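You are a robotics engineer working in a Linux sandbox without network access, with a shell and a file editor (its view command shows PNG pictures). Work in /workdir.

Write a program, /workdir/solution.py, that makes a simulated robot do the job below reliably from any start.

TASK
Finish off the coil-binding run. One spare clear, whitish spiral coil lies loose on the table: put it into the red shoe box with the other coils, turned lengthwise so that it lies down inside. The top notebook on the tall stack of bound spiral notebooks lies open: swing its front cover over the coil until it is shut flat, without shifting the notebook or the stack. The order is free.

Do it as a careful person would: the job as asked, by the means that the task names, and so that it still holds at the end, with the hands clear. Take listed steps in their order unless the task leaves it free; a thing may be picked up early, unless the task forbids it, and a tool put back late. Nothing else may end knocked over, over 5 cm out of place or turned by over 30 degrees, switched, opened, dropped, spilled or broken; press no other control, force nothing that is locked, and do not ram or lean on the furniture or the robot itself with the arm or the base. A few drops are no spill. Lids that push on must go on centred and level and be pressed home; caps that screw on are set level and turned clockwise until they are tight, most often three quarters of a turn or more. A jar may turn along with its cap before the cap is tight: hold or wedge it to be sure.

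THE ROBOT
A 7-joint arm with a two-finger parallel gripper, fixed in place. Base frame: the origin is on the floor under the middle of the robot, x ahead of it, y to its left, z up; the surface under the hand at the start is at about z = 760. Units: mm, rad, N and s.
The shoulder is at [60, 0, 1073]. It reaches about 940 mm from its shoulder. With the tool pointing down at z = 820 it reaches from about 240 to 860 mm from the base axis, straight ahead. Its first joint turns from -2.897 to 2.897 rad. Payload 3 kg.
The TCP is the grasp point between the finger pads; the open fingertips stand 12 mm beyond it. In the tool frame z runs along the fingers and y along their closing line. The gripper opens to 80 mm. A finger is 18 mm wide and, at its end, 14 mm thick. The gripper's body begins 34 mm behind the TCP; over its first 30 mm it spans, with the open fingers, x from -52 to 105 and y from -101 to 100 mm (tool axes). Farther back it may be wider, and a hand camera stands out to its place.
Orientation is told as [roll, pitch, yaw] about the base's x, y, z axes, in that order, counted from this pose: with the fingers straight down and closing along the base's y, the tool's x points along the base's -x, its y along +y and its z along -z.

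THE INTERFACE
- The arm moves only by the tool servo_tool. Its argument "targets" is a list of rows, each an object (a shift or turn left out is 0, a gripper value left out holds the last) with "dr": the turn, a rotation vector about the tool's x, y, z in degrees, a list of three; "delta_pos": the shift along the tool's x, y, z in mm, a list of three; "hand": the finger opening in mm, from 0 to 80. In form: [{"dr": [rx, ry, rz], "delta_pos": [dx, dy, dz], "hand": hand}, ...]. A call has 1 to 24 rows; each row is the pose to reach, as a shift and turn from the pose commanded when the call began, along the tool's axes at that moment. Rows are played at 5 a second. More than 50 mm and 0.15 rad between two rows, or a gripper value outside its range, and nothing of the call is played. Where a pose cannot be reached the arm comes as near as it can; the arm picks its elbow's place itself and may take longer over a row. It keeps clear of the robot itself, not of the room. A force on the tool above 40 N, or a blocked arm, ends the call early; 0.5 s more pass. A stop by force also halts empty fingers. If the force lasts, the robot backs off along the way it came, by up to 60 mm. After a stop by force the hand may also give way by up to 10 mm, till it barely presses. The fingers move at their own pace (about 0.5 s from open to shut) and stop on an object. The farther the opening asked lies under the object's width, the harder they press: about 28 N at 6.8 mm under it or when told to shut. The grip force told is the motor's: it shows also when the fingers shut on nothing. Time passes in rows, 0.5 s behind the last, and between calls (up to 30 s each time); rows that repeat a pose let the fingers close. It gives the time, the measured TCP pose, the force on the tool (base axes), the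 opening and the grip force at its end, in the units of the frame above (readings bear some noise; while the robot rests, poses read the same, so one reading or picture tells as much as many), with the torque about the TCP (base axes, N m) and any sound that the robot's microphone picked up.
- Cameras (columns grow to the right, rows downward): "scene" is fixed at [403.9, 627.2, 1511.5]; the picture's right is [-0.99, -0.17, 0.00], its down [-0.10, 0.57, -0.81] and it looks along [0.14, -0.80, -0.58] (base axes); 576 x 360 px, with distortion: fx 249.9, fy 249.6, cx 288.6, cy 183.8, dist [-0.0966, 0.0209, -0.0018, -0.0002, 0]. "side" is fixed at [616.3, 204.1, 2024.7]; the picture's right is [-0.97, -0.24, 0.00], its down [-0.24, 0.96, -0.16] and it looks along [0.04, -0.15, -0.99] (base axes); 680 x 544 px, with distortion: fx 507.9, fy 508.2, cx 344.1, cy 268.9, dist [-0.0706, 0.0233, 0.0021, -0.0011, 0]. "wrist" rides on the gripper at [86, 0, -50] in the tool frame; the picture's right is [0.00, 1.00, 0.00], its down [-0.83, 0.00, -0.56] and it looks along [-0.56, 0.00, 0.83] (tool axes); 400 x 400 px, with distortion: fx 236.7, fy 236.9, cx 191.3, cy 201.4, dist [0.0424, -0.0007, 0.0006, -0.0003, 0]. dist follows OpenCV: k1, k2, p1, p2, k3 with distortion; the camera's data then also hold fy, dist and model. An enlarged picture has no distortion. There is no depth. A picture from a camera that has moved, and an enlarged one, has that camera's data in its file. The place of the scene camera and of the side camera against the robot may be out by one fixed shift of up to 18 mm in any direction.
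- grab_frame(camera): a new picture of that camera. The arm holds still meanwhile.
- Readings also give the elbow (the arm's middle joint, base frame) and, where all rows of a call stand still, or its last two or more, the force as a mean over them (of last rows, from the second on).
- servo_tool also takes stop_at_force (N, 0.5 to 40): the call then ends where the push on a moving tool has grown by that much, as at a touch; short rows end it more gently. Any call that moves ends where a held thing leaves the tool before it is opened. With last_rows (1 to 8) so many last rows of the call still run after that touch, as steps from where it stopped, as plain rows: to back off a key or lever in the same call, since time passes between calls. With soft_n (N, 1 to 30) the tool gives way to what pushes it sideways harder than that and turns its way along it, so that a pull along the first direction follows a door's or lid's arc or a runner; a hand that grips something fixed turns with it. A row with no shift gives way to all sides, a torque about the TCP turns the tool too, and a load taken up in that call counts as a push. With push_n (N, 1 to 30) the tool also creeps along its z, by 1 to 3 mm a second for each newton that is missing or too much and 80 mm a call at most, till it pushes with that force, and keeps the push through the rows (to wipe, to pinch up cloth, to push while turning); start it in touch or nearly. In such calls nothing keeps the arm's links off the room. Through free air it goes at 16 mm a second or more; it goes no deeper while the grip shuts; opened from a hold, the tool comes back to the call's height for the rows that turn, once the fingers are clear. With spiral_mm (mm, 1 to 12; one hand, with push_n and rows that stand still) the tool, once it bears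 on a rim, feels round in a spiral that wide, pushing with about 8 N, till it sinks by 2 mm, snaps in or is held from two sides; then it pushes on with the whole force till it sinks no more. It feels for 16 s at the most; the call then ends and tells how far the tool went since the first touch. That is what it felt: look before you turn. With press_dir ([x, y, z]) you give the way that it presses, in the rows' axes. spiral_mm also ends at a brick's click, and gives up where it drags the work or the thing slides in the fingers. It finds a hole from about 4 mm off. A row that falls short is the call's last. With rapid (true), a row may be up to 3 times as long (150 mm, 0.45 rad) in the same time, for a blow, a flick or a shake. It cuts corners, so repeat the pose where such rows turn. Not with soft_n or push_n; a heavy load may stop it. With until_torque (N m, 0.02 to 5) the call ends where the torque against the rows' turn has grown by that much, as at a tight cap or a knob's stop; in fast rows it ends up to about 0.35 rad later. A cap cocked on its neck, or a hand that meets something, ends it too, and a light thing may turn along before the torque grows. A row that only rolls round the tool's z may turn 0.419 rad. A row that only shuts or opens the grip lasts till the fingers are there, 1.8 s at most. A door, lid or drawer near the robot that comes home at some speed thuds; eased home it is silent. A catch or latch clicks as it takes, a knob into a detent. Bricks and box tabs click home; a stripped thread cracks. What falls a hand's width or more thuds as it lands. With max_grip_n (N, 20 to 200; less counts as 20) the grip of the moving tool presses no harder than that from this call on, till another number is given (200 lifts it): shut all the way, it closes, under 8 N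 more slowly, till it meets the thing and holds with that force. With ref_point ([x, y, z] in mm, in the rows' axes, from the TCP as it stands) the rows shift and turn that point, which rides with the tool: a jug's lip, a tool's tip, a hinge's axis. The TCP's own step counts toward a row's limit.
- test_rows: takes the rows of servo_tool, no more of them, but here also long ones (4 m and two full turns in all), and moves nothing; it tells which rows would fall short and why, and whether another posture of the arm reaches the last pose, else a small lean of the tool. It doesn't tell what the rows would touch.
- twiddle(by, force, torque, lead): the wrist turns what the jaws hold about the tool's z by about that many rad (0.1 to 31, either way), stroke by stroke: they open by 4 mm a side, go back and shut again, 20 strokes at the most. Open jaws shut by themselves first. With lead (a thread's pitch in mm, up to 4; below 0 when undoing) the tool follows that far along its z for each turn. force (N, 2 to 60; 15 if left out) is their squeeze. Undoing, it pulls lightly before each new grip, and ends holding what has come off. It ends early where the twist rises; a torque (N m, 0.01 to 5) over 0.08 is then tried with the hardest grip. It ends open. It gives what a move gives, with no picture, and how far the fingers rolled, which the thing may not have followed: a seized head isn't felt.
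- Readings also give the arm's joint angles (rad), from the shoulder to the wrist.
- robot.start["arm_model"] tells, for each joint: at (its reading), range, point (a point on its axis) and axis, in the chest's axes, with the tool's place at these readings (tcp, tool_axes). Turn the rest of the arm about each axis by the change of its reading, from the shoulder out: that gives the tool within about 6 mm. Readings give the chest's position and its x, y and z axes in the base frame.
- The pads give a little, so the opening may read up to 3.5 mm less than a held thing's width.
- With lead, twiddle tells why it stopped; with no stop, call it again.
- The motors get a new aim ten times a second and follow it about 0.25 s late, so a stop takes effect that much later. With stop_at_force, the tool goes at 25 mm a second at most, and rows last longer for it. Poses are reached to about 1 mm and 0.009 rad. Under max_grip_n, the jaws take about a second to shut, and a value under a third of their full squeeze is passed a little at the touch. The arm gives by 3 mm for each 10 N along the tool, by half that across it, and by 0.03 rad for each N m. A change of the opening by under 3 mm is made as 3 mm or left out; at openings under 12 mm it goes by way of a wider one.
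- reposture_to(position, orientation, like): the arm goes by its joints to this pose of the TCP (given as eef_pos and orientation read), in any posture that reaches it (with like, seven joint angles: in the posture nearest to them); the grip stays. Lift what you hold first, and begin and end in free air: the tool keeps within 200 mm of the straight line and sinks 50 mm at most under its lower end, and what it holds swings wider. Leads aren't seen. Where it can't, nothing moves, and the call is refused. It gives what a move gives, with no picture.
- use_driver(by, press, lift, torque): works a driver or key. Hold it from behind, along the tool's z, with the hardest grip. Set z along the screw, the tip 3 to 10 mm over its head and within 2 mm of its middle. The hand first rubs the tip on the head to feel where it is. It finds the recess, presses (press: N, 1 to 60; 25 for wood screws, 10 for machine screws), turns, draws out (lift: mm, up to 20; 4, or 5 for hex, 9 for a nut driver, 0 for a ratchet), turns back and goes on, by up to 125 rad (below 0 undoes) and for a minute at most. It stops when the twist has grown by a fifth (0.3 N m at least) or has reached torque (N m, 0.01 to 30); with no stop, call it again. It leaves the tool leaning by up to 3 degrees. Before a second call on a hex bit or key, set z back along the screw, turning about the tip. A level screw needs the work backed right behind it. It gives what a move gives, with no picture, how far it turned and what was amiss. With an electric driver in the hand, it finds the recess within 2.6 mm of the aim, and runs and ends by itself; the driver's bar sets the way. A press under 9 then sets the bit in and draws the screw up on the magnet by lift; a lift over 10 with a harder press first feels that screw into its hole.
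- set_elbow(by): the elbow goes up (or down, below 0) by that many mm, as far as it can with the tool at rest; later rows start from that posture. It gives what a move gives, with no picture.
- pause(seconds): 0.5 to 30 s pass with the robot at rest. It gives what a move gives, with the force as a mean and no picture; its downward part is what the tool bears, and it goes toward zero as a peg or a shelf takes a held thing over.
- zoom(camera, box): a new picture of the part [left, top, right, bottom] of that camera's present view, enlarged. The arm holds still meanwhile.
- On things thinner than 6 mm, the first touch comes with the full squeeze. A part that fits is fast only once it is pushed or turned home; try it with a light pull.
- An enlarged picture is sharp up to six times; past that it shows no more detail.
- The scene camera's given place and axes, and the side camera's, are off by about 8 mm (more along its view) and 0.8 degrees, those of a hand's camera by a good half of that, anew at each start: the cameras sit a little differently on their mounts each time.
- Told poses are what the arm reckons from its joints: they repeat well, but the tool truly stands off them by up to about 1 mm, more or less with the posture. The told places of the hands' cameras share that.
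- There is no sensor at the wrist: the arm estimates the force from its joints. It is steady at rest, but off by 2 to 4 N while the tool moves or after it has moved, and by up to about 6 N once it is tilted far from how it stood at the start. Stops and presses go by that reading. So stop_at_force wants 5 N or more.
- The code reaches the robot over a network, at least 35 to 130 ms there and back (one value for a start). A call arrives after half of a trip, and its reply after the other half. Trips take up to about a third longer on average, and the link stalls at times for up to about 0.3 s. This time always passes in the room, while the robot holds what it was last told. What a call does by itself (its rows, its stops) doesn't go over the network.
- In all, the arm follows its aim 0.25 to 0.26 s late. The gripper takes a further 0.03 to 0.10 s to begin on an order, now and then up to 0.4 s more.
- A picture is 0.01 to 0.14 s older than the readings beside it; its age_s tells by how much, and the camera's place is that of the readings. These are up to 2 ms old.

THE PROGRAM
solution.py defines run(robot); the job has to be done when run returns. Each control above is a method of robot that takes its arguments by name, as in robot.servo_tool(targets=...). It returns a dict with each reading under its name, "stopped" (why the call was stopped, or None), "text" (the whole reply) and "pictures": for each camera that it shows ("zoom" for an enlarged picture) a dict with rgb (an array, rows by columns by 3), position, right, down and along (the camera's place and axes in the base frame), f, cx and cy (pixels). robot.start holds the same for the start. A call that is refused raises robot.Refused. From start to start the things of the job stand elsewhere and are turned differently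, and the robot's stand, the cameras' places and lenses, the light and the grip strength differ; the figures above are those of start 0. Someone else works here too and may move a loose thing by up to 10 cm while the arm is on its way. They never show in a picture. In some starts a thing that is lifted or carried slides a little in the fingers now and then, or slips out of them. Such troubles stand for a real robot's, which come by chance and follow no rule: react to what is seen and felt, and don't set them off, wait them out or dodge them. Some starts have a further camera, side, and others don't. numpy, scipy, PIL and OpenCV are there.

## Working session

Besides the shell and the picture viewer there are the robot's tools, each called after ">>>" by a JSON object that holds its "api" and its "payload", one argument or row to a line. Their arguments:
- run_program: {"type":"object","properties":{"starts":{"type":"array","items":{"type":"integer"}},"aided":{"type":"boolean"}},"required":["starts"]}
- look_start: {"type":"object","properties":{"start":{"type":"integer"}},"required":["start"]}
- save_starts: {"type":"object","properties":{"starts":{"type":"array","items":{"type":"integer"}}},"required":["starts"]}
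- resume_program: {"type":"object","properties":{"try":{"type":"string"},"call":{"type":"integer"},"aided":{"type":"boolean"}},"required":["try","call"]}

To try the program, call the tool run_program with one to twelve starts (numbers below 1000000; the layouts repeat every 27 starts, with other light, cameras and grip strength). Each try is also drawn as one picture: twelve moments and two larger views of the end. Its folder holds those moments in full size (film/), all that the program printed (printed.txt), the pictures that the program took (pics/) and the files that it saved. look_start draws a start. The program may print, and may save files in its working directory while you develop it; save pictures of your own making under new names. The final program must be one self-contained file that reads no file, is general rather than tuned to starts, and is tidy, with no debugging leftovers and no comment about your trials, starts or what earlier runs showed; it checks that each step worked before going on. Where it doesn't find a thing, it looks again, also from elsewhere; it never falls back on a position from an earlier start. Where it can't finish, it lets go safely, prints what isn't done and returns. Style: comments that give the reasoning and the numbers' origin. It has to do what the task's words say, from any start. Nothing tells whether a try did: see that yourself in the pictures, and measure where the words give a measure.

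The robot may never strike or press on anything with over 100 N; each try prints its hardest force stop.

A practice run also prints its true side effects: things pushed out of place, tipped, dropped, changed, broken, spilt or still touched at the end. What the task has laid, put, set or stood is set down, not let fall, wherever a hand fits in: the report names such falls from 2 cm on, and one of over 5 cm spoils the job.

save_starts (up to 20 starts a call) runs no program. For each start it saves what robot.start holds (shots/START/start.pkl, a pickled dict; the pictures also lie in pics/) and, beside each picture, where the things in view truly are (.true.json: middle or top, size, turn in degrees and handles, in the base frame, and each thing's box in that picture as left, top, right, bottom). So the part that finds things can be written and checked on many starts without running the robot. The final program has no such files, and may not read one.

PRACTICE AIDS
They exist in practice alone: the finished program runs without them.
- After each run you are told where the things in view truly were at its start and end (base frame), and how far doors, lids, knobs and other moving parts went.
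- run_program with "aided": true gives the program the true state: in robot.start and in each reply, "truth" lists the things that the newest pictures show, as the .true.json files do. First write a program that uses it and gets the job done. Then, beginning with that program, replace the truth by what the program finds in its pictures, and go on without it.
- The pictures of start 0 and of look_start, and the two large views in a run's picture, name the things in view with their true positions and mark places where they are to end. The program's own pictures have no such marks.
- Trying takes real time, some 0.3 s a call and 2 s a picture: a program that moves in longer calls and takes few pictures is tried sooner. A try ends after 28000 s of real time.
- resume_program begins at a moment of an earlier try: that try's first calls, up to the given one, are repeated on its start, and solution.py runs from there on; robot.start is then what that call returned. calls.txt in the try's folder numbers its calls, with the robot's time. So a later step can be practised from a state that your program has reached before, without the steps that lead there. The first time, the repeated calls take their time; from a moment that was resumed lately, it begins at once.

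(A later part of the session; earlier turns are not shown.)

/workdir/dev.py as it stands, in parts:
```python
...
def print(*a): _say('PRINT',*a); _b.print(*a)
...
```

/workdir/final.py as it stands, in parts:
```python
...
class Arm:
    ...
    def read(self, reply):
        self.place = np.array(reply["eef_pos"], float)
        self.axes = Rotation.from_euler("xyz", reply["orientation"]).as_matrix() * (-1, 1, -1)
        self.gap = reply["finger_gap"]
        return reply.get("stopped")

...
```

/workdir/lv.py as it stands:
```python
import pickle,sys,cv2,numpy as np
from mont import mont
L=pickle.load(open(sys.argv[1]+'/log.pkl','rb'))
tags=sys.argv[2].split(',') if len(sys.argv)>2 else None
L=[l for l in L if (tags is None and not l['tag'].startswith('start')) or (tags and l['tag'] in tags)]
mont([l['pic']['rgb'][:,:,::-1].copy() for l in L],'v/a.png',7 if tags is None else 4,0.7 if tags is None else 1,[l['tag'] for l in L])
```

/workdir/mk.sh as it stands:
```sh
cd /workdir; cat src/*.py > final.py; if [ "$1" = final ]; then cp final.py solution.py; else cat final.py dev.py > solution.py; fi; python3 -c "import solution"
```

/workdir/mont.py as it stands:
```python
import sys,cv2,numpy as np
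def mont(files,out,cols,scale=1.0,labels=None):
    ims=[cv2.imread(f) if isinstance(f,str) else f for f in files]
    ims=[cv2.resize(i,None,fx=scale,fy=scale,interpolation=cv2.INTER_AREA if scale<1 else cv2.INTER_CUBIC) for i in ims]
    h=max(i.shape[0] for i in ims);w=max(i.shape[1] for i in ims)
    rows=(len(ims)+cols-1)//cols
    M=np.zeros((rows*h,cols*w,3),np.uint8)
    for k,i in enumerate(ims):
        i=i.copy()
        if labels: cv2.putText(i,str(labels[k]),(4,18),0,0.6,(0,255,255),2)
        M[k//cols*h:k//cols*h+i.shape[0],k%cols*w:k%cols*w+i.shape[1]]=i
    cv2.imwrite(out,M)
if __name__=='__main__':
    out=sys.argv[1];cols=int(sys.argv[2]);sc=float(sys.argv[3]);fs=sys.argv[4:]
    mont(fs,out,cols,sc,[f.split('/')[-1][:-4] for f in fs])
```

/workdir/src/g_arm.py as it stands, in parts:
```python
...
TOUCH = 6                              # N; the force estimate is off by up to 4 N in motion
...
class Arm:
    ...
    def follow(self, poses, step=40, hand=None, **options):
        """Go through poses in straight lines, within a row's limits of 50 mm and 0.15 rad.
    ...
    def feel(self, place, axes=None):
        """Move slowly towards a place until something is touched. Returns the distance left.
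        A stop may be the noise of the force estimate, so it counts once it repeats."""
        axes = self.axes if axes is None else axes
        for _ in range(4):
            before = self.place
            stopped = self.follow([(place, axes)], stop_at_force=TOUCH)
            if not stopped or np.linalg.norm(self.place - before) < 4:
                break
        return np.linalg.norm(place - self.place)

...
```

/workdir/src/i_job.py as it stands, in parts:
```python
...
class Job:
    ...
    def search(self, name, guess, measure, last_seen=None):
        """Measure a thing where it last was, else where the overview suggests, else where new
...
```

>>> {"api": "run_program", "payload": {
  "starts": [1025,1026,1027,20031,20038,31007,44412,58123,67001,78890,81234,99871]
}}

```text
start 1025: the program ran to its end; ended at 138 s after 84 calls; force stops 0; side effects: none; picture: runs/023_start1025/film.png
truly, at the start (base frame, mm): binding coil middle [635.0, 288.0, 775.0], turned -1.0 degrees; shoe box middle [451.0, -248.0, 816.0], turned -99.0 degrees; notebook cover middle [853.0, 108.0, 1012.0], turned to 180.0 degrees (shut 0.0, open 180.0)
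truly, at the end (base frame, mm): binding coil middle [457.0, -202.0, 778.0], turned -99.0 degrees; shoe box middle [451.0, -248.0, 816.0], turned -99.0 degrees; notebook cover middle [849.0, -118.0, 1028.0], turned to -0.0 degrees (shut 0.0, open 180.0); spiral notebook middle [847.0, -135.0, 1003.0], turned 89.0 degrees; spiral notebook middle [849.0, -101.0, 1020.0], turned -91.0 degrees; spiral notebook middle [845.0, -128.0, 969.0], turned 89.0 degrees; spiral notebook middle [847.0, -97.0, 986.0], turned -91.0 degrees; spiral notebook middle [842.0, -130.0, 936.0], turned 89.0 degrees; spiral notebook middle [844.0, -93.0, 952.0], turned -91.0 degrees; spiral notebook middle [842.0, -93.0, 919.0], turned -91.0 degrees; spiral notebook middle [840.0, -126.0, 902.0], turned 89.0 degrees; binding coil middle [460.0, -185.0, 778.0], turned -100.0 degrees; binding coil middle [453.0, -223.0, 778.0], turned -98.0 degrees; binding coil middle [451.0, -265.0, 778.0], turned -99.0 degrees; spiral notebook middle [839.0, -90.0, 885.0], turned -91.0 degrees; spiral notebook middle [837.0, -123.0, 869.0], turned 89.0 degrees
truly, parts that move: notebook cover turns from 0 (shut) to 180 (open) degrees: 180 at the start, -0 to 180 on the way, -0 at the end; punch lever turns from 0 (shut) to 62 (open) degrees: -0 at the start, -0 to -0 on the way, -0 at the end

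start 1026: the program ran to its end; ended at 139 s after 85 calls; force stops 0; side effects: none; picture: runs/023_start1026/film.png
truly, at the start (base frame, mm): binding coil middle [635.0, 288.0, 775.0], turned -1.0 degrees; shoe box middle [529.0, -109.0, 816.0], turned -14.0 degrees; notebook cover middle [853.0, 108.0, 1012.0], turned to 180.0 degrees (shut 0.0, open 180.0)
truly, at the end (base frame, mm): binding coil middle [565.0, -121.0, 778.0], turned -15.0 degrees; shoe box middle [529.0, -109.0, 816.0], turned -15.0 degrees; notebook cover middle [849.0, -118.0, 1028.0], turned to -0.0 degrees (shut 0.0, open 180.0); spiral notebook middle [849.0, -101.0, 1020.0], turned -91.0 degrees; spiral notebook middle [847.0, -97.0, 986.0], turned -91.0 degrees; spiral notebook middle [847.0, -135.0, 1003.0], turned 89.0 degrees; spiral notebook middle [844.0, -93.0, 952.0], turned -91.0 degrees; spiral notebook middle [845.0, -128.0, 969.0], turned 89.0 degrees; spiral notebook middle [842.0, -93.0, 919.0], turned -91.0 degrees; spiral notebook middle [842.0, -130.0, 936.0], turned 89.0 degrees; spiral notebook middle [840.0, -126.0, 902.0], turned 89.0 degrees; spiral notebook middle [839.0, -90.0, 885.0], turned -91.0 degrees; spiral notebook middle [837.0, -123.0, 869.0], turned 89.0 degrees; spiral notebook middle [837.0, -89.0, 852.0], turned -91.0 degrees; binding coil middle [551.0, -116.0, 778.0], turned -16.0 degrees; binding coil middle [584.0, -126.0, 778.0], turned -13.0 degrees
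truly, parts that move: notebook cover turns from 0 (shut) to 180 (open) degrees: 180 at the start, -0 to 180 on the way, -0 at the end

start 1027: the program ran to its end; ended at 124 s after 84 calls; force stops 0; side effects: none; picture: runs/023_start1027/film.png
truly, at the start (base frame, mm): binding coil middle [635.0, 238.0, 775.0], turned -1.0 degrees; shoe box middle [413.0, -150.0, 816.0], turned -76.0 degrees; notebook cover middle [853.0, 58.0, 1012.0], turned to 180.0 degrees (shut 0.0, open 180.0)
truly, at the end (base frame, mm): binding coil middle [401.0, -107.0, 778.0], turned -74.0 degrees; shoe box middle [413.0, -150.0, 816.0], turned -76.0 degrees; notebook cover middle [849.0, -168.0, 1028.0], turned to -0.0 degrees (shut 0.0, open 180.0); spiral notebook middle [849.0, -150.0, 1020.0], turned -91.0 degrees; spiral notebook middle [847.0, -147.0, 986.0], turned -91.0 degrees; spiral notebook middle [847.0, -185.0, 1003.0], turned 89.0 degrees; binding coil middle [397.0, -90.0, 778.0], turned -76.0 degrees; binding coil middle [406.0, -126.0, 778.0], turned -73.0 degrees; spiral notebook middle [844.0, -143.0, 952.0], turned -91.0 degrees; spiral notebook middle [845.0, -178.0, 969.0], turned 89.0 degrees; binding coil middle [420.0, -165.0, 778.0], turned -76.0 degrees; binding coil middle [425.0, -208.0, 778.0], turned -76.0 degrees; spiral notebook middle [842.0, -143.0, 919.0], turned -91.0 degrees; spiral notebook middle [842.0, -179.0, 936.0], turned 89.0 degrees
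truly, parts that move: notebook cover turns from 0 (shut) to 180 (open) degrees: 180 at the start, -0 to 180 on the way, -0 at the end

start 20031: the program ran to its end; ended at 132 s after 84 calls; force stops 0; side effects: none; picture: runs/023_start20031/film.png
truly, at the start (base frame, mm): binding coil middle [635.0, 338.0, 775.0], turned -1.0 degrees; shoe box middle [437.0, -22.0, 816.0], turned -94.0 degrees; notebook cover middle [853.0, 158.0, 1012.0], turned to 180.0 degrees (shut 0.0, open 180.0)
truly, at the end (base frame, mm): binding coil middle [429.0, -70.0, 778.0], turned -96.0 degrees; shoe box middle [437.0, -22.0, 816.0], turned -94.0 degrees; notebook cover middle [849.0, -68.0, 1028.0], turned to -0.0 degrees (shut 0.0, open 180.0); binding coil middle [446.0, 52.0, 778.0], turned -94.0 degrees; spiral notebook middle [849.0, -51.0, 1020.0], turned -91.0 degrees; binding coil middle [436.0, 4.0, 778.0], turned -94.0 degrees; spiral notebook middle [847.0, -47.0, 986.0], turned -91.0 degrees; binding coil middle [438.0, -37.0, 778.0], turned -96.0 degrees; spiral notebook middle [847.0, -85.0, 1003.0], turned 89.0 degrees; spiral notebook middle [844.0, -43.0, 952.0], turned -91.0 degrees
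truly, parts that move: notebook cover turns from 0 (shut) to 180 (open) degrees: 180 at the start, -0 to 180 on the way, -0 at the end

start 20038: the program ran to its end; ended at 169 s after 112 calls; force stops 0; side effects: none; picture: runs/023_start20038/film.png
truly, at the start (base frame, mm): binding coil middle [635.0, 338.0, 775.0], turned -1.0 degrees; shoe box middle [398.0, -207.0, 816.0], turned -34.0 degrees; notebook cover middle [853.0, 158.0, 1012.0], turned to 180.0 degrees (shut 0.0, open 180.0)
truly, at the end (base frame, mm): binding coil middle [358.0, -183.0, 778.0], turned -35.0 degrees; shoe box middle [399.0, -207.0, 816.0], turned -34.0 degrees; notebook cover middle [849.0, -68.0, 1028.0], turned to -0.0 degrees (shut 0.0, open 180.0); spiral notebook middle [847.0, -85.0, 1003.0], turned 89.0 degrees; spiral notebook middle [849.0, -51.0, 1020.0], turned -91.0 degrees; spiral notebook middle [845.0, -78.0, 969.0], turned 89.0 degrees; spiral notebook middle [847.0, -47.0, 986.0], turned -91.0 degrees; binding coil middle [410.0, -210.0, 778.0], turned -34.0 degrees; binding coil middle [441.0, -240.0, 778.0], turned -34.0 degrees; binding coil middle [384.0, -201.0, 778.0], turned -33.0 degrees; spiral notebook middle [842.0, -80.0, 936.0], turned 89.0 degrees; spiral notebook middle [844.0, -43.0, 952.0], turned -91.0 degrees; binding coil middle [345.0, -173.0, 778.0], turned -35.0 degrees
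truly, parts that move: notebook cover turns from 0 (shut) to 180 (open) degrees: 180 at the start, -0 to 180 on the way, -0 at the end; punch lever turns from 0 (shut) to 62 (open) degrees: -0 at the start, -0 to -0 on the way, -0 at the end

start 31007: the program ran to its end; ended at 137 s after 85 calls; force stops 0; side effects: none; picture: runs/023_start31007/film.png
truly, at the start (base frame, mm): binding coil middle [635.0, 338.0, 775.0], turned -1.0 degrees; shoe box middle [444.0, -187.0, 816.0], turned -98.0 degrees; notebook cover middle [853.0, 158.0, 1012.0], turned to 180.0 degrees (shut 0.0, open 180.0)
truly, at the end (base frame, mm): binding coil middle [446.0, -137.0, 778.0], turned -98.0 degrees; shoe box middle [444.0, -187.0, 816.0], turned -98.0 degrees; notebook cover middle [849.0, -68.0, 1028.0], turned to -0.0 degrees (shut 0.0, open 180.0); spiral notebook middle [849.0, -51.0, 1020.0], turned -91.0 degrees; spiral notebook middle [847.0, -85.0, 1003.0], turned 89.0 degrees; spiral notebook middle [847.0, -47.0, 986.0], turned -91.0 degrees; spiral notebook middle [845.0, -78.0, 969.0], turned 89.0 degrees; spiral notebook middle [844.0, -43.0, 952.0], turned -91.0 degrees; spiral notebook middle [842.0, -80.0, 936.0], turned 89.0 degrees; binding coil middle [457.0, -119.0, 778.0], turned -98.0 degrees; spiral notebook middle [842.0, -43.0, 919.0], turned -91.0 degrees; spiral notebook middle [840.0, -76.0, 902.0], turned 89.0 degrees; binding coil middle [443.0, -167.0, 778.0], turned -97.0 degrees; binding coil middle [445.0, -204.0, 778.0], turned -98.0 degrees; spiral notebook middle [839.0, -40.0, 885.0], turned -91.0 degrees
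truly, parts that move: notebook cover turns from 0 (shut) to 180 (open) degrees: 180 at the start, -0 to 180 on the way, -0 at the end; punch lever turns from 0 (shut) to 62 (open) degrees: -0 at the start, -0 to -0 on the way, -0 at the end

start 44412: the program ran to its end; ended at 129 s after 84 calls; force stops 0; side effects: binding coil was let fall 2 cm into its place; picture: runs/023_start44412/film.png
truly, at the start (base frame, mm): binding coil middle [635.0, 338.0, 775.0], turned -1.0 degrees; shoe box middle [437.0, -22.0, 816.0], turned -94.0 degrees; notebook cover middle [853.0, 158.0, 1012.0], turned to 180.0 degrees (shut 0.0, open 180.0)
truly, at the end (base frame, mm): binding coil middle [432.0, -72.0, 778.0], turned -96.0 degrees; shoe box middle [437.0, -22.0, 816.0], turned -94.0 degrees; notebook cover middle [849.0, -68.0, 1028.0], turned to -0.0 degrees (shut 0.0, open 180.0); spiral notebook middle [849.0, -50.0, 1020.0], turned -91.0 degrees; binding coil middle [445.0, 47.0, 778.0], turned -94.0 degrees; binding coil middle [436.0, 4.0, 778.0], turned -94.0 degrees; spiral notebook middle [847.0, -47.0, 986.0], turned -91.0 degrees; binding coil middle [437.0, -45.0, 778.0], turned -95.0 degrees; spiral notebook middle [847.0, -85.0, 1003.0], turned 89.0 degrees; spiral notebook middle [844.0, -43.0, 952.0], turned -91.0 degrees
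truly, parts that move: notebook cover turns from 0 (shut) to 180 (open) degrees: 180 at the start, -0 to 180 on the way, -0 at the end

start 58123: the program ran to its end; ended at 128 s after 84 calls; force stops 0; side effects: none; picture: runs/023_start58123/film.png
truly, at the start (base frame, mm): binding coil middle [635.0, 388.0, 775.0], turned -1.0 degrees; shoe box middle [389.0, 23.0, 816.0], turned -76.0 degrees; notebook cover middle [853.0, 208.0, 1012.0], turned to 180.0 degrees (shut 0.0, open 180.0)
truly, at the end (base frame, mm): binding coil middle [374.0, 67.0, 778.0], turned -75.0 degrees; shoe box middle [389.0, 23.0, 816.0], turned -76.0 degrees; notebook cover middle [849.0, -18.0, 1028.0], turned to -0.0 degrees (shut 0.0, open 180.0); binding coil middle [375.0, 91.0, 778.0], turned -76.0 degrees; binding coil middle [381.0, 27.0, 778.0], turned -81.0 degrees; binding coil middle [397.0, 1.0, 778.0], turned -76.0 degrees; binding coil middle [401.0, -35.0, 778.0], turned -76.0 degrees
truly, parts that move: notebook cover turns from 0 (shut) to 180 (open) degrees: 180 at the start, -0 to 180 on the way, -0 at the end

start 67001: the program ran to its end; ended at 122 s after 84 calls; force stops 0; side effects: none; picture: runs/023_start67001/film.png
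truly, at the start (base frame, mm): binding coil middle [635.0, 288.0, 775.0], turned -1.0 degrees; shoe box middle [454.0, -48.0, 816.0], turned -63.0 degrees; notebook cover middle [853.0, 108.0, 1012.0], turned to 180.0 degrees (shut 0.0, open 180.0)
truly, at the end (base frame, mm): binding coil middle [432.0, -14.0, 778.0], turned -62.0 degrees; shoe box middle [454.0, -48.0, 816.0], turned -63.0 degrees; notebook cover middle [849.0, -118.0, 1028.0], turned to -0.0 degrees (shut 0.0, open 180.0); spiral notebook middle [849.0, -101.0, 1020.0], turned -91.0 degrees; spiral notebook middle [847.0, -97.0, 986.0], turned -91.0 degrees; binding coil middle [425.0, 16.0, 778.0], turned -62.0 degrees; binding coil middle [442.0, -32.0, 778.0], turned -62.0 degrees; spiral notebook middle [847.0, -135.0, 1003.0], turned 89.0 degrees; binding coil middle [464.0, -61.0, 778.0], turned -63.0 degrees; spiral notebook middle [844.0, -93.0, 952.0], turned -91.0 degrees; spiral notebook middle [845.0, -128.0, 969.0], turned 89.0 degrees; binding coil middle [479.0, -102.0, 778.0], turned -63.0 degrees
truly, parts that move: notebook cover turns from 0 (shut) to 180 (open) degrees: 180 at the start, -0 to 180 on the way, -0 at the end

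start 78890: the program ran to its end; ended at 135 s after 84 calls; force stops 0; side effects: none; picture: runs/023_start78890/film.png
truly, at the start (base frame, mm): binding coil middle [635.0, 388.0, 775.0], turned -1.0 degrees; shoe box middle [473.0, -156.0, 816.0], turned -113.0 degrees; notebook cover middle [853.0, 208.0, 1012.0], turned to 180.0 degrees (shut 0.0, open 180.0)
truly, at the end (base frame, mm): binding coil middle [488.0, -109.0, 778.0], turned -112.0 degrees; shoe box middle [473.0, -156.0, 816.0], turned -113.0 degrees; notebook cover middle [849.0, -18.0, 1028.0], turned to -0.0 degrees (shut 0.0, open 180.0); spiral notebook middle [847.0, -35.0, 1003.0], turned 89.0 degrees; spiral notebook middle [849.0, 0.0, 1020.0], turned -91.0 degrees; spiral notebook middle [847.0, 3.0, 986.0], turned -91.0 degrees; spiral notebook middle [845.0, -28.0, 969.0], turned 89.0 degrees; spiral notebook middle [844.0, 7.0, 952.0], turned -91.0 degrees; spiral notebook middle [842.0, -29.0, 936.0], turned 89.0 degrees; spiral notebook middle [842.0, 7.0, 919.0], turned -91.0 degrees; spiral notebook middle [840.0, -26.0, 902.0], turned 89.0 degrees; binding coil middle [504.0, -94.0, 778.0], turned -113.0 degrees; binding coil middle [478.0, -137.0, 778.0], turned -113.0 degrees; spiral notebook middle [839.0, 10.0, 885.0], turned -91.0 degrees; binding coil middle [469.0, -173.0, 778.0], turned -113.0 degrees; spiral notebook middle [837.0, -23.0, 869.0], turned 89.0 degrees
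truly, parts that move: notebook cover turns from 0 (shut) to 180 (open) degrees: 180 at the start, -0 to 180 on the way, -0 at the end; punch lever turns from 0 (shut) to 62 (open) degrees: -0 at the start, -0 to -0 on the way, -0 at the end

start 81234: the program ran to its end; ended at 129 s after 84 calls; force stops 0; side effects: none; picture: runs/023_start81234/film.png
truly, at the start (base frame, mm): binding coil middle [635.0, 288.0, 775.0], turned -1.0 degrees; shoe box middle [457.0, -200.0, 816.0], turned -36.0 degrees; notebook cover middle [853.0, 108.0, 1012.0], turned to 180.0 degrees (shut 0.0, open 180.0)
truly, at the end (base frame, mm): binding coil middle [419.0, -175.0, 779.0], turned -35.0 degrees; shoe box middle [457.0, -200.0, 816.0], turned -36.0 degrees; notebook cover middle [849.0, -118.0, 1028.0], turned to -0.0 degrees (shut 0.0, open 180.0); spiral notebook middle [849.0, -100.0, 1020.0], turned -91.0 degrees; spiral notebook middle [847.0, -135.0, 1003.0], turned 89.0 degrees; spiral notebook middle [847.0, -97.0, 986.0], turned -91.0 degrees; spiral notebook middle [845.0, -128.0, 969.0], turned 89.0 degrees; spiral notebook middle [844.0, -93.0, 952.0], turned -91.0 degrees; spiral notebook middle [842.0, -129.0, 936.0], turned 89.0 degrees; spiral notebook middle [842.0, -93.0, 919.0], turned -91.0 degrees; spiral notebook middle [840.0, -126.0, 902.0], turned 89.0 degrees; binding coil middle [478.0, -213.0, 778.0], turned -38.0 degrees; binding coil middle [504.0, -238.0, 778.0], turned -36.0 degrees; spiral notebook middle [839.0, -90.0, 885.0], turned -91.0 degrees; binding coil middle [451.0, -203.0, 778.0], turned -43.0 degrees; binding coil middle [403.0, -163.0, 778.0], turned -40.0 degrees
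truly, parts that move: notebook cover turns from 0 (shut) to 180 (open) degrees: 180 at the start, -0 to 180 on the way, -0 at the end; punch lever turns from 0 (shut) to 62 (open) degrees: -0 at the start, -0 to -0 on the way, -0 at the end

start 99871: the program ran to its end; ended at 130 s after 84 calls; force stops 0; side effects: none; picture: runs/023_start99871/film.png
truly, at the start (base frame, mm): binding coil middle [635.0, 388.0, 775.0], turned -1.0 degrees; shoe box middle [442.0, -143.0, 816.0], turned -63.0 degrees; notebook cover middle [853.0, 208.0, 1012.0], turned to 180.0 degrees (shut 0.0, open 180.0)
truly, at the end (base frame, mm): binding coil middle [422.0, -102.0, 778.0], turned -63.0 degrees; shoe box middle [442.0, -143.0, 816.0], turned -63.0 degrees; notebook cover middle [849.0, -18.0, 1028.0], turned to -0.0 degrees (shut 0.0, open 180.0); spiral notebook middle [849.0, 0.0, 1020.0], turned -91.0 degrees; spiral notebook middle [847.0, -35.0, 1003.0], turned 89.0 degrees; spiral notebook middle [847.0, 3.0, 986.0], turned -91.0 degrees; spiral notebook middle [845.0, -28.0, 969.0], turned 89.0 degrees; spiral notebook middle [844.0, 7.0, 952.0], turned -91.0 degrees; spiral notebook middle [842.0, -29.0, 936.0], turned 89.0 degrees; spiral notebook middle [842.0, 7.0, 919.0], turned -91.0 degrees; binding coil middle [414.0, -87.0, 778.0], turned -63.0 degrees; binding coil middle [433.0, -129.0, 778.0], turned -62.0 degrees; spiral notebook middle [840.0, -26.0, 902.0], turned 89.0 degrees; binding coil middle [452.0, -157.0, 778.0], turned -63.0 degrees; binding coil middle [466.0, -198.0, 778.0], turned -63.0 degrees
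truly, parts that move: notebook cover turns from 0 (shut) to 180 (open) degrees: 180 at the start, -0 to 180 on the way, -0 at the end; punch lever turns from 0 (shut) to 62 (open) degrees: -0 at the start, -0 to -0 on the way, -0 at the end
```

```bash
cd /workdir && python3 mg.py runs/023_*
```

```text
1025 nb.67/.83 e(0,0,3) sh.99/.39 bx.57/.60/.60 e(2,1) c.38e(2,2,-1) st.31 f1,5,1,11 d11 s7..10 g1.27
1026 nb.62/.81 e(-2,1,1) sh.98/.35 bx.55/.66/.68 e(-1,0) c.38e(-1,1,-2) st.26 f0,6,0,1,9 d7 s8..15 g1.35 !!fit_hold -> None !!fit_hold -> None
1027 nb.60/.76 e(-1,0,2) sh.98/.33 bx.52/.46/.46 e(1,-1) c.37e(0,0,-2) st.29 f1,4,1,9 d6 s8..10 g1.35
20031 nb.56/.73 e(-2,0,3) sh.98/.38 bx.64/.58/.59 e(-1,1) c.39e(0,0,-0) st.30 f1,4,1,10 d9 s7..10 g1.43
20038 nb.47/.66 e(3,0,4) sh.97/.29 bx.54/.59/.52/.60 e(3,-1) c.35e(3,2,-2) st.26 f1,5,1,51,1,1,1,10 d10 s7..29 g1.45
31007 nb.67/.84 e(-2,2,2) sh.99/.39 bx.59/.61/.61 e(0,1) c.35e(0,3,-1) st.26 f0,5,1,1,11 d11 s8..13 g1.57
44412 nb.75/.84 e(-1,1,2) sh.99/.44 bx.58/.53/.54 e(1,0) c.37e(1,1,-2) st.27 f1,5,1,10 d10 s6..11 g1.61
58123 nb.51/.73 e(0,1,-2) sh.98/.34 bx.39/.36/.37 e(1,0) c.35e(2,2,-3) st.24 f1,7,1,10 d9 s8..10 g1.63
67001 nb.51/.66 e(0,1,3) sh.98/.29 bx.61/.62/.62 e(0,0) c.38e(2,2,-0) st.32 f1,4,1,10 d8 s8..10 g1.73
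78890 nb.42/.61 e(-1,0,1) sh.97/.30 bx.62/.66/.68 e(0,0) c.36e(1,1,-2) st.23 f2,6,1,10 d6 s8..11 g1.62 !!fit_hold -> None
81234 nb.49/.68 e(-3,0,-1) sh.99/.29 bx.61/.66/.65 e(-3,-1) c.38e(-1,-1,-1) st.30 f1,4,1,11 d7 s7..10 g1.40
99871 nb.71/.84 e(2,1,1) sh.98/.47 bx.55/.55/.54 e(2,-1) c.36e(2,0,-1) st.30 f1,5,0,10 d8 s8..12 g1.54
```

```bash
cd /workdir && awk '/plan_drop/{p=1} p' runs/023_start20038/log.txt | grep -v 'fit_panel\|fit_coil\|mount' | sed 's/q \[.*//; s/stopped in row.*asked.*\[/ F[/' | cut -c1-130 | head -60; python3 lv.py runs/023_start20038 check_hold
```

```text
  94.2 plan_drop -> [[ 419.3 -104.7  815.2], R(x[-0.5, -0.87, -0.0] z[-0.34, 0.19, -0.92])]
  94.2 fit_hold -> H(7,9°,-0,0°)
  96.7       . servo_tool ['carry'] [626.9, 447.3, 1018.1] 
  97.5       . servo_tool ['carry'] [628.3, 447.6, 1038.8] 
  97.5 fit_hold -> H(7,17°,-0,1°)
  99.1       . servo_tool ['carry'] [627.7, 448.0, 1048.2] 
 101.3       . servo_tool ['carry'] [497.4, 170.2, 1069.3] 
 101.3 fit_hold -> H(8,16°,1,1°)
 104.2       . servo_tool ['carry'] [553.3, 151.7, 1064.3] 
 104.2 fit_hold -> H(7,17°,0,1°)
 107.0       . servo_tool ['carry'] [418.9, -104.8, 1068.8] 
 107.9       . set_elbow ['carry'] [418.9, -105.0, 1068.5] 
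 107.9 fit_hold -> H(7,19°,0,1°)
 107.9 unmoved -> True
 110.3       . servo_tool ['lower'] [428.6, -122.3, 944.3] 
 110.3 fit_hold -> H(6,21°,-0,1°)
 114.3       . servo_tool ['lower'] [429.8, -125.4, 872.4] 
 114.3 feel -> 1.22
 115.3    STOP ['lower'] [429.0, -125.3, 870.3]  F[1.4, -0.4, -1.9]
 115.3       . servo_tool ['lower'] [429.0, -125.3, 870.3] 
 115.3 feel -> 50.51
 115.3 fit_hold -> H(7,22°,0,0°)
 117.7       . servo_tool ['look_down_at'] [429.3, -126.3, 1059.8] 
 121.3       . servo_tool ['look_from'] [417.7, -300.5, 1202.2] 
 124.0       . servo_tool ['look_from'] [493.2, -144.6, 1197.1] 
 124.0 guess_box -> [G(0.52 [ 401.4 -208.4  872. ] 56°), G(0.13 [ 449.4 -544.4  872. ] 84°), G(0.12 [ 491.4 -388.4  872. ] 132°)]
 124.0 fit_box -> Panel([ 401.  -208.3  872. ] 56.1°)
 124.0 plan_drop -> [[ 419.1 -104.6  815.2], R(x[-0.5, -0.87, 0.0] z[-0.34, 0.19, -0.92])]
 124.0 fit_hold -> H(10,19°,-0,1°)
 129.6       . servo_tool ['carry'] [493.5, -144.3, 1078.3] 
 129.6 fit_hold -> H(9,20°,0,0°)
 131.7       . servo_tool ['carry'] [497.4, -162.9, 1080.2] 
 131.7 fit_hold -> H(7,22°,1,0°)
 134.8       . servo_tool ['carry'] [458.7, -117.6, 1084.5] 
 134.8 fit_hold -> H(8,26°,-0,1°)
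 136.8       . servo_tool ['carry'] [419.3, -105.0, 1099.2] 
 137.7       . set_elbow ['carry'] [419.4, -105.1, 1099.2] 
 137.7 fit_hold -> H(7,26°,-0,1°)
 137.7 unmoved -> True
 140.4       . servo_tool ['lower'] [432.4, -137.5, 969.8] 
 140.4 fit_hold -> H(9,29°,0,0°)
 144.7       . servo_tool ['lower'] [432.3, -145.3, 900.0] 
 144.7 feel -> 0.53
 147.0    STOP ['lower'] [429.3, -126.5, 870.4]  F[0.7, 0.4, -0.8]
 147.0       . servo_tool ['lower'] [429.3, -126.5, 870.4] 
 148.2    STOP ['lower'] [427.9, -122.4, 864.8]  F[0.0, -2.2, -0.8]
 148.2       . servo_tool ['lower'] [427.9, -122.4, 864.8] 
 149.4    STOP ['lower'] [428.0, -121.1, 861.0]  F[-0.4, -0.2, -2.3]
 149.4       . servo_tool ['lower'] [428.0, -121.1, 861.0] 
 150.2       . servo_tool ['lower'] [426.9, -118.7, 859.1] 
 150.2 feel -> 0.69
 152.3       . servo_tool ['lower'] [418.8, -104.9, 825.6] 
 152.3 feel -> 0.59
 153.6    STOP ['lower'] [419.4, -104.4, 814.9]  F[2.2, 0.3, -0.5]
 153.6       . servo_tool ['lower'] [419.4, -104.4, 814.9] 
 154.7    STOP ['lower'] [420.1, -104.9, 814.9]  F[1.3, 0.2, 0.3]
 154.7       . servo_tool ['lower'] [420.1, -104.9, 814.9] 
 154.7 feel -> 9.73
 154.7 fit_hold -> H(7,7°,-0,2°)
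 157.6       . servo_tool ['lay_in'] [420.7, -105.0, 816.7] 
```

View /workdir/v/a.png

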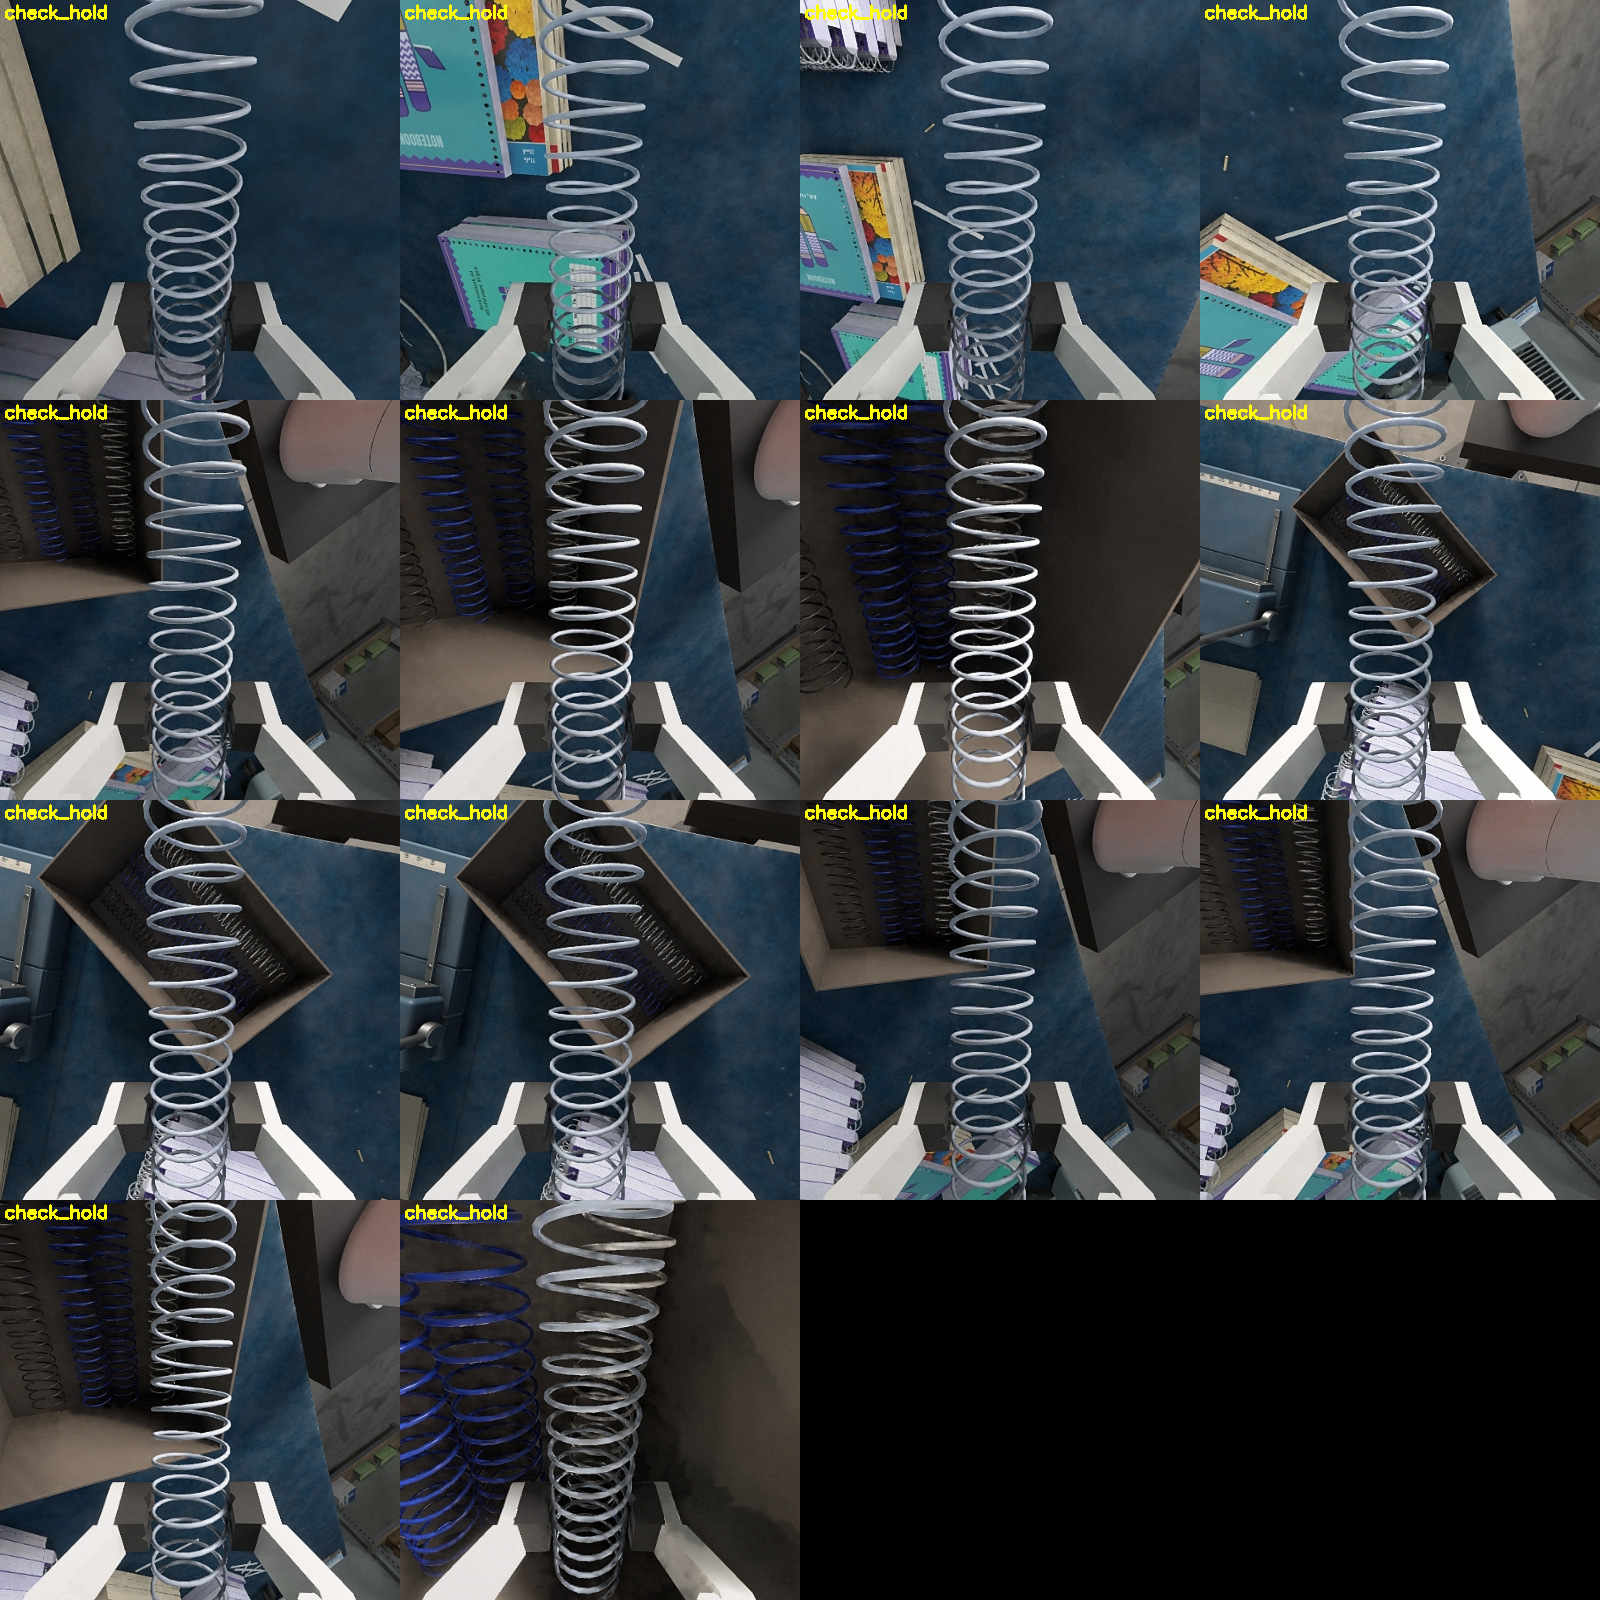

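```bash
cd /workdir && python3 - <<'E'
import glob,re,numpy as np,collections
C=collections.Counter(); ex=[]
for r in sorted(glob.glob('runs/01[4-9]_*')+glob.glob('runs/02[1-3]_*')):
    T=open(r+'/log.txt').read().splitlines(); seq=[]; last=None
    for l in T:
        m=re.search(r"\. \w+ \['(\w+)'\] (\[.*?\])",l)
        s=re.search(r"STOP \['(\w+)'\] (\[.*?\]) stopped.*asked.*(\[.*?\])$",l)
        if s: seq.append((s.group(1),round(float(np.linalg.norm(np.array(eval(s.group(2)))-last)),1),eval(s.group(3))[2]))
        elif m: last=np.array(eval(m.group(2)))
        f=re.search(r'feel -> (\S+)',l)
        if f:
            rem=float(f.group(1))
            if seq:
                C[seq[0][0],len(seq),'reached' if rem<2.5 else 'stopped']+=1
                if rem<2.5 or len(seq)!=2 or rem>14: ex.append((r[5:],seq[0][0],[(a,b) for _,a,b in seq],rem))
            seq=[]
print(sorted(C.items()))
for e in ex[-36:]: print(*e)
E
```

```text
[(('lay_in', 2, 'stopped'), 6), (('lay_in', 3, 'stopped'), 1), (('lower', 1, 'stopped'), 1), (('lower', 2, 'stopped'), 43), (('lower', 3, 'reached'), 1), (('pick', 1, 'stopped'), 5), (('pick', 2, 'stopped'), 70)]
015_start66 lay_in [(69.1, 1.6), (1.3, -0.5)] 30.18
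015_start66 lay_in [(83.7, 0.2), (9.1, -0.6), (0.2, -0.4)] 7.49
017_start63 pick [(2.8, -0.1)] 38.99
017_start63 pick [(0.2, 2.2)] 45.88
017_start63 pick [(3.3, 4.3)] 38.63
017_start63 pick [(3.1, 4.8)] 38.18
017_start63 pick [(4.0, 2.8)] 37.83
018_start59 lower [(4.3, 1.3), (1.4, 1.6)] 15.39
023_start20038 lower [(2.2, -1.9)] 50.51
023_start20038 lower [(35.2, -0.8), (7.1, -0.8), (4.0, -2.3)] 0.69
```

```bash
cd /workdir && python3 - <<'E'
p='src/g_arm.py'; s=open(p).read()
s=s.replace('''        for _ in range(4):
            before = self.place
            stopped = self.follow([(place, axes)], stop_at_force=TOUCH)
            if not stopped or np.linalg.norm(self.place - before) < 4:
                break
''','''        for repeat in range(6):
            before = self.place
            stopped = self.follow([(place, axes)], stop_at_force=TOUCH)
            if not stopped or (repeat and np.linalg.norm(self.place - before) < 3):
                break
''')
open(p,'w').write(s)
E
sh mk.sh; grep -c 'repeat in range' solution.py
```

```text
1
```

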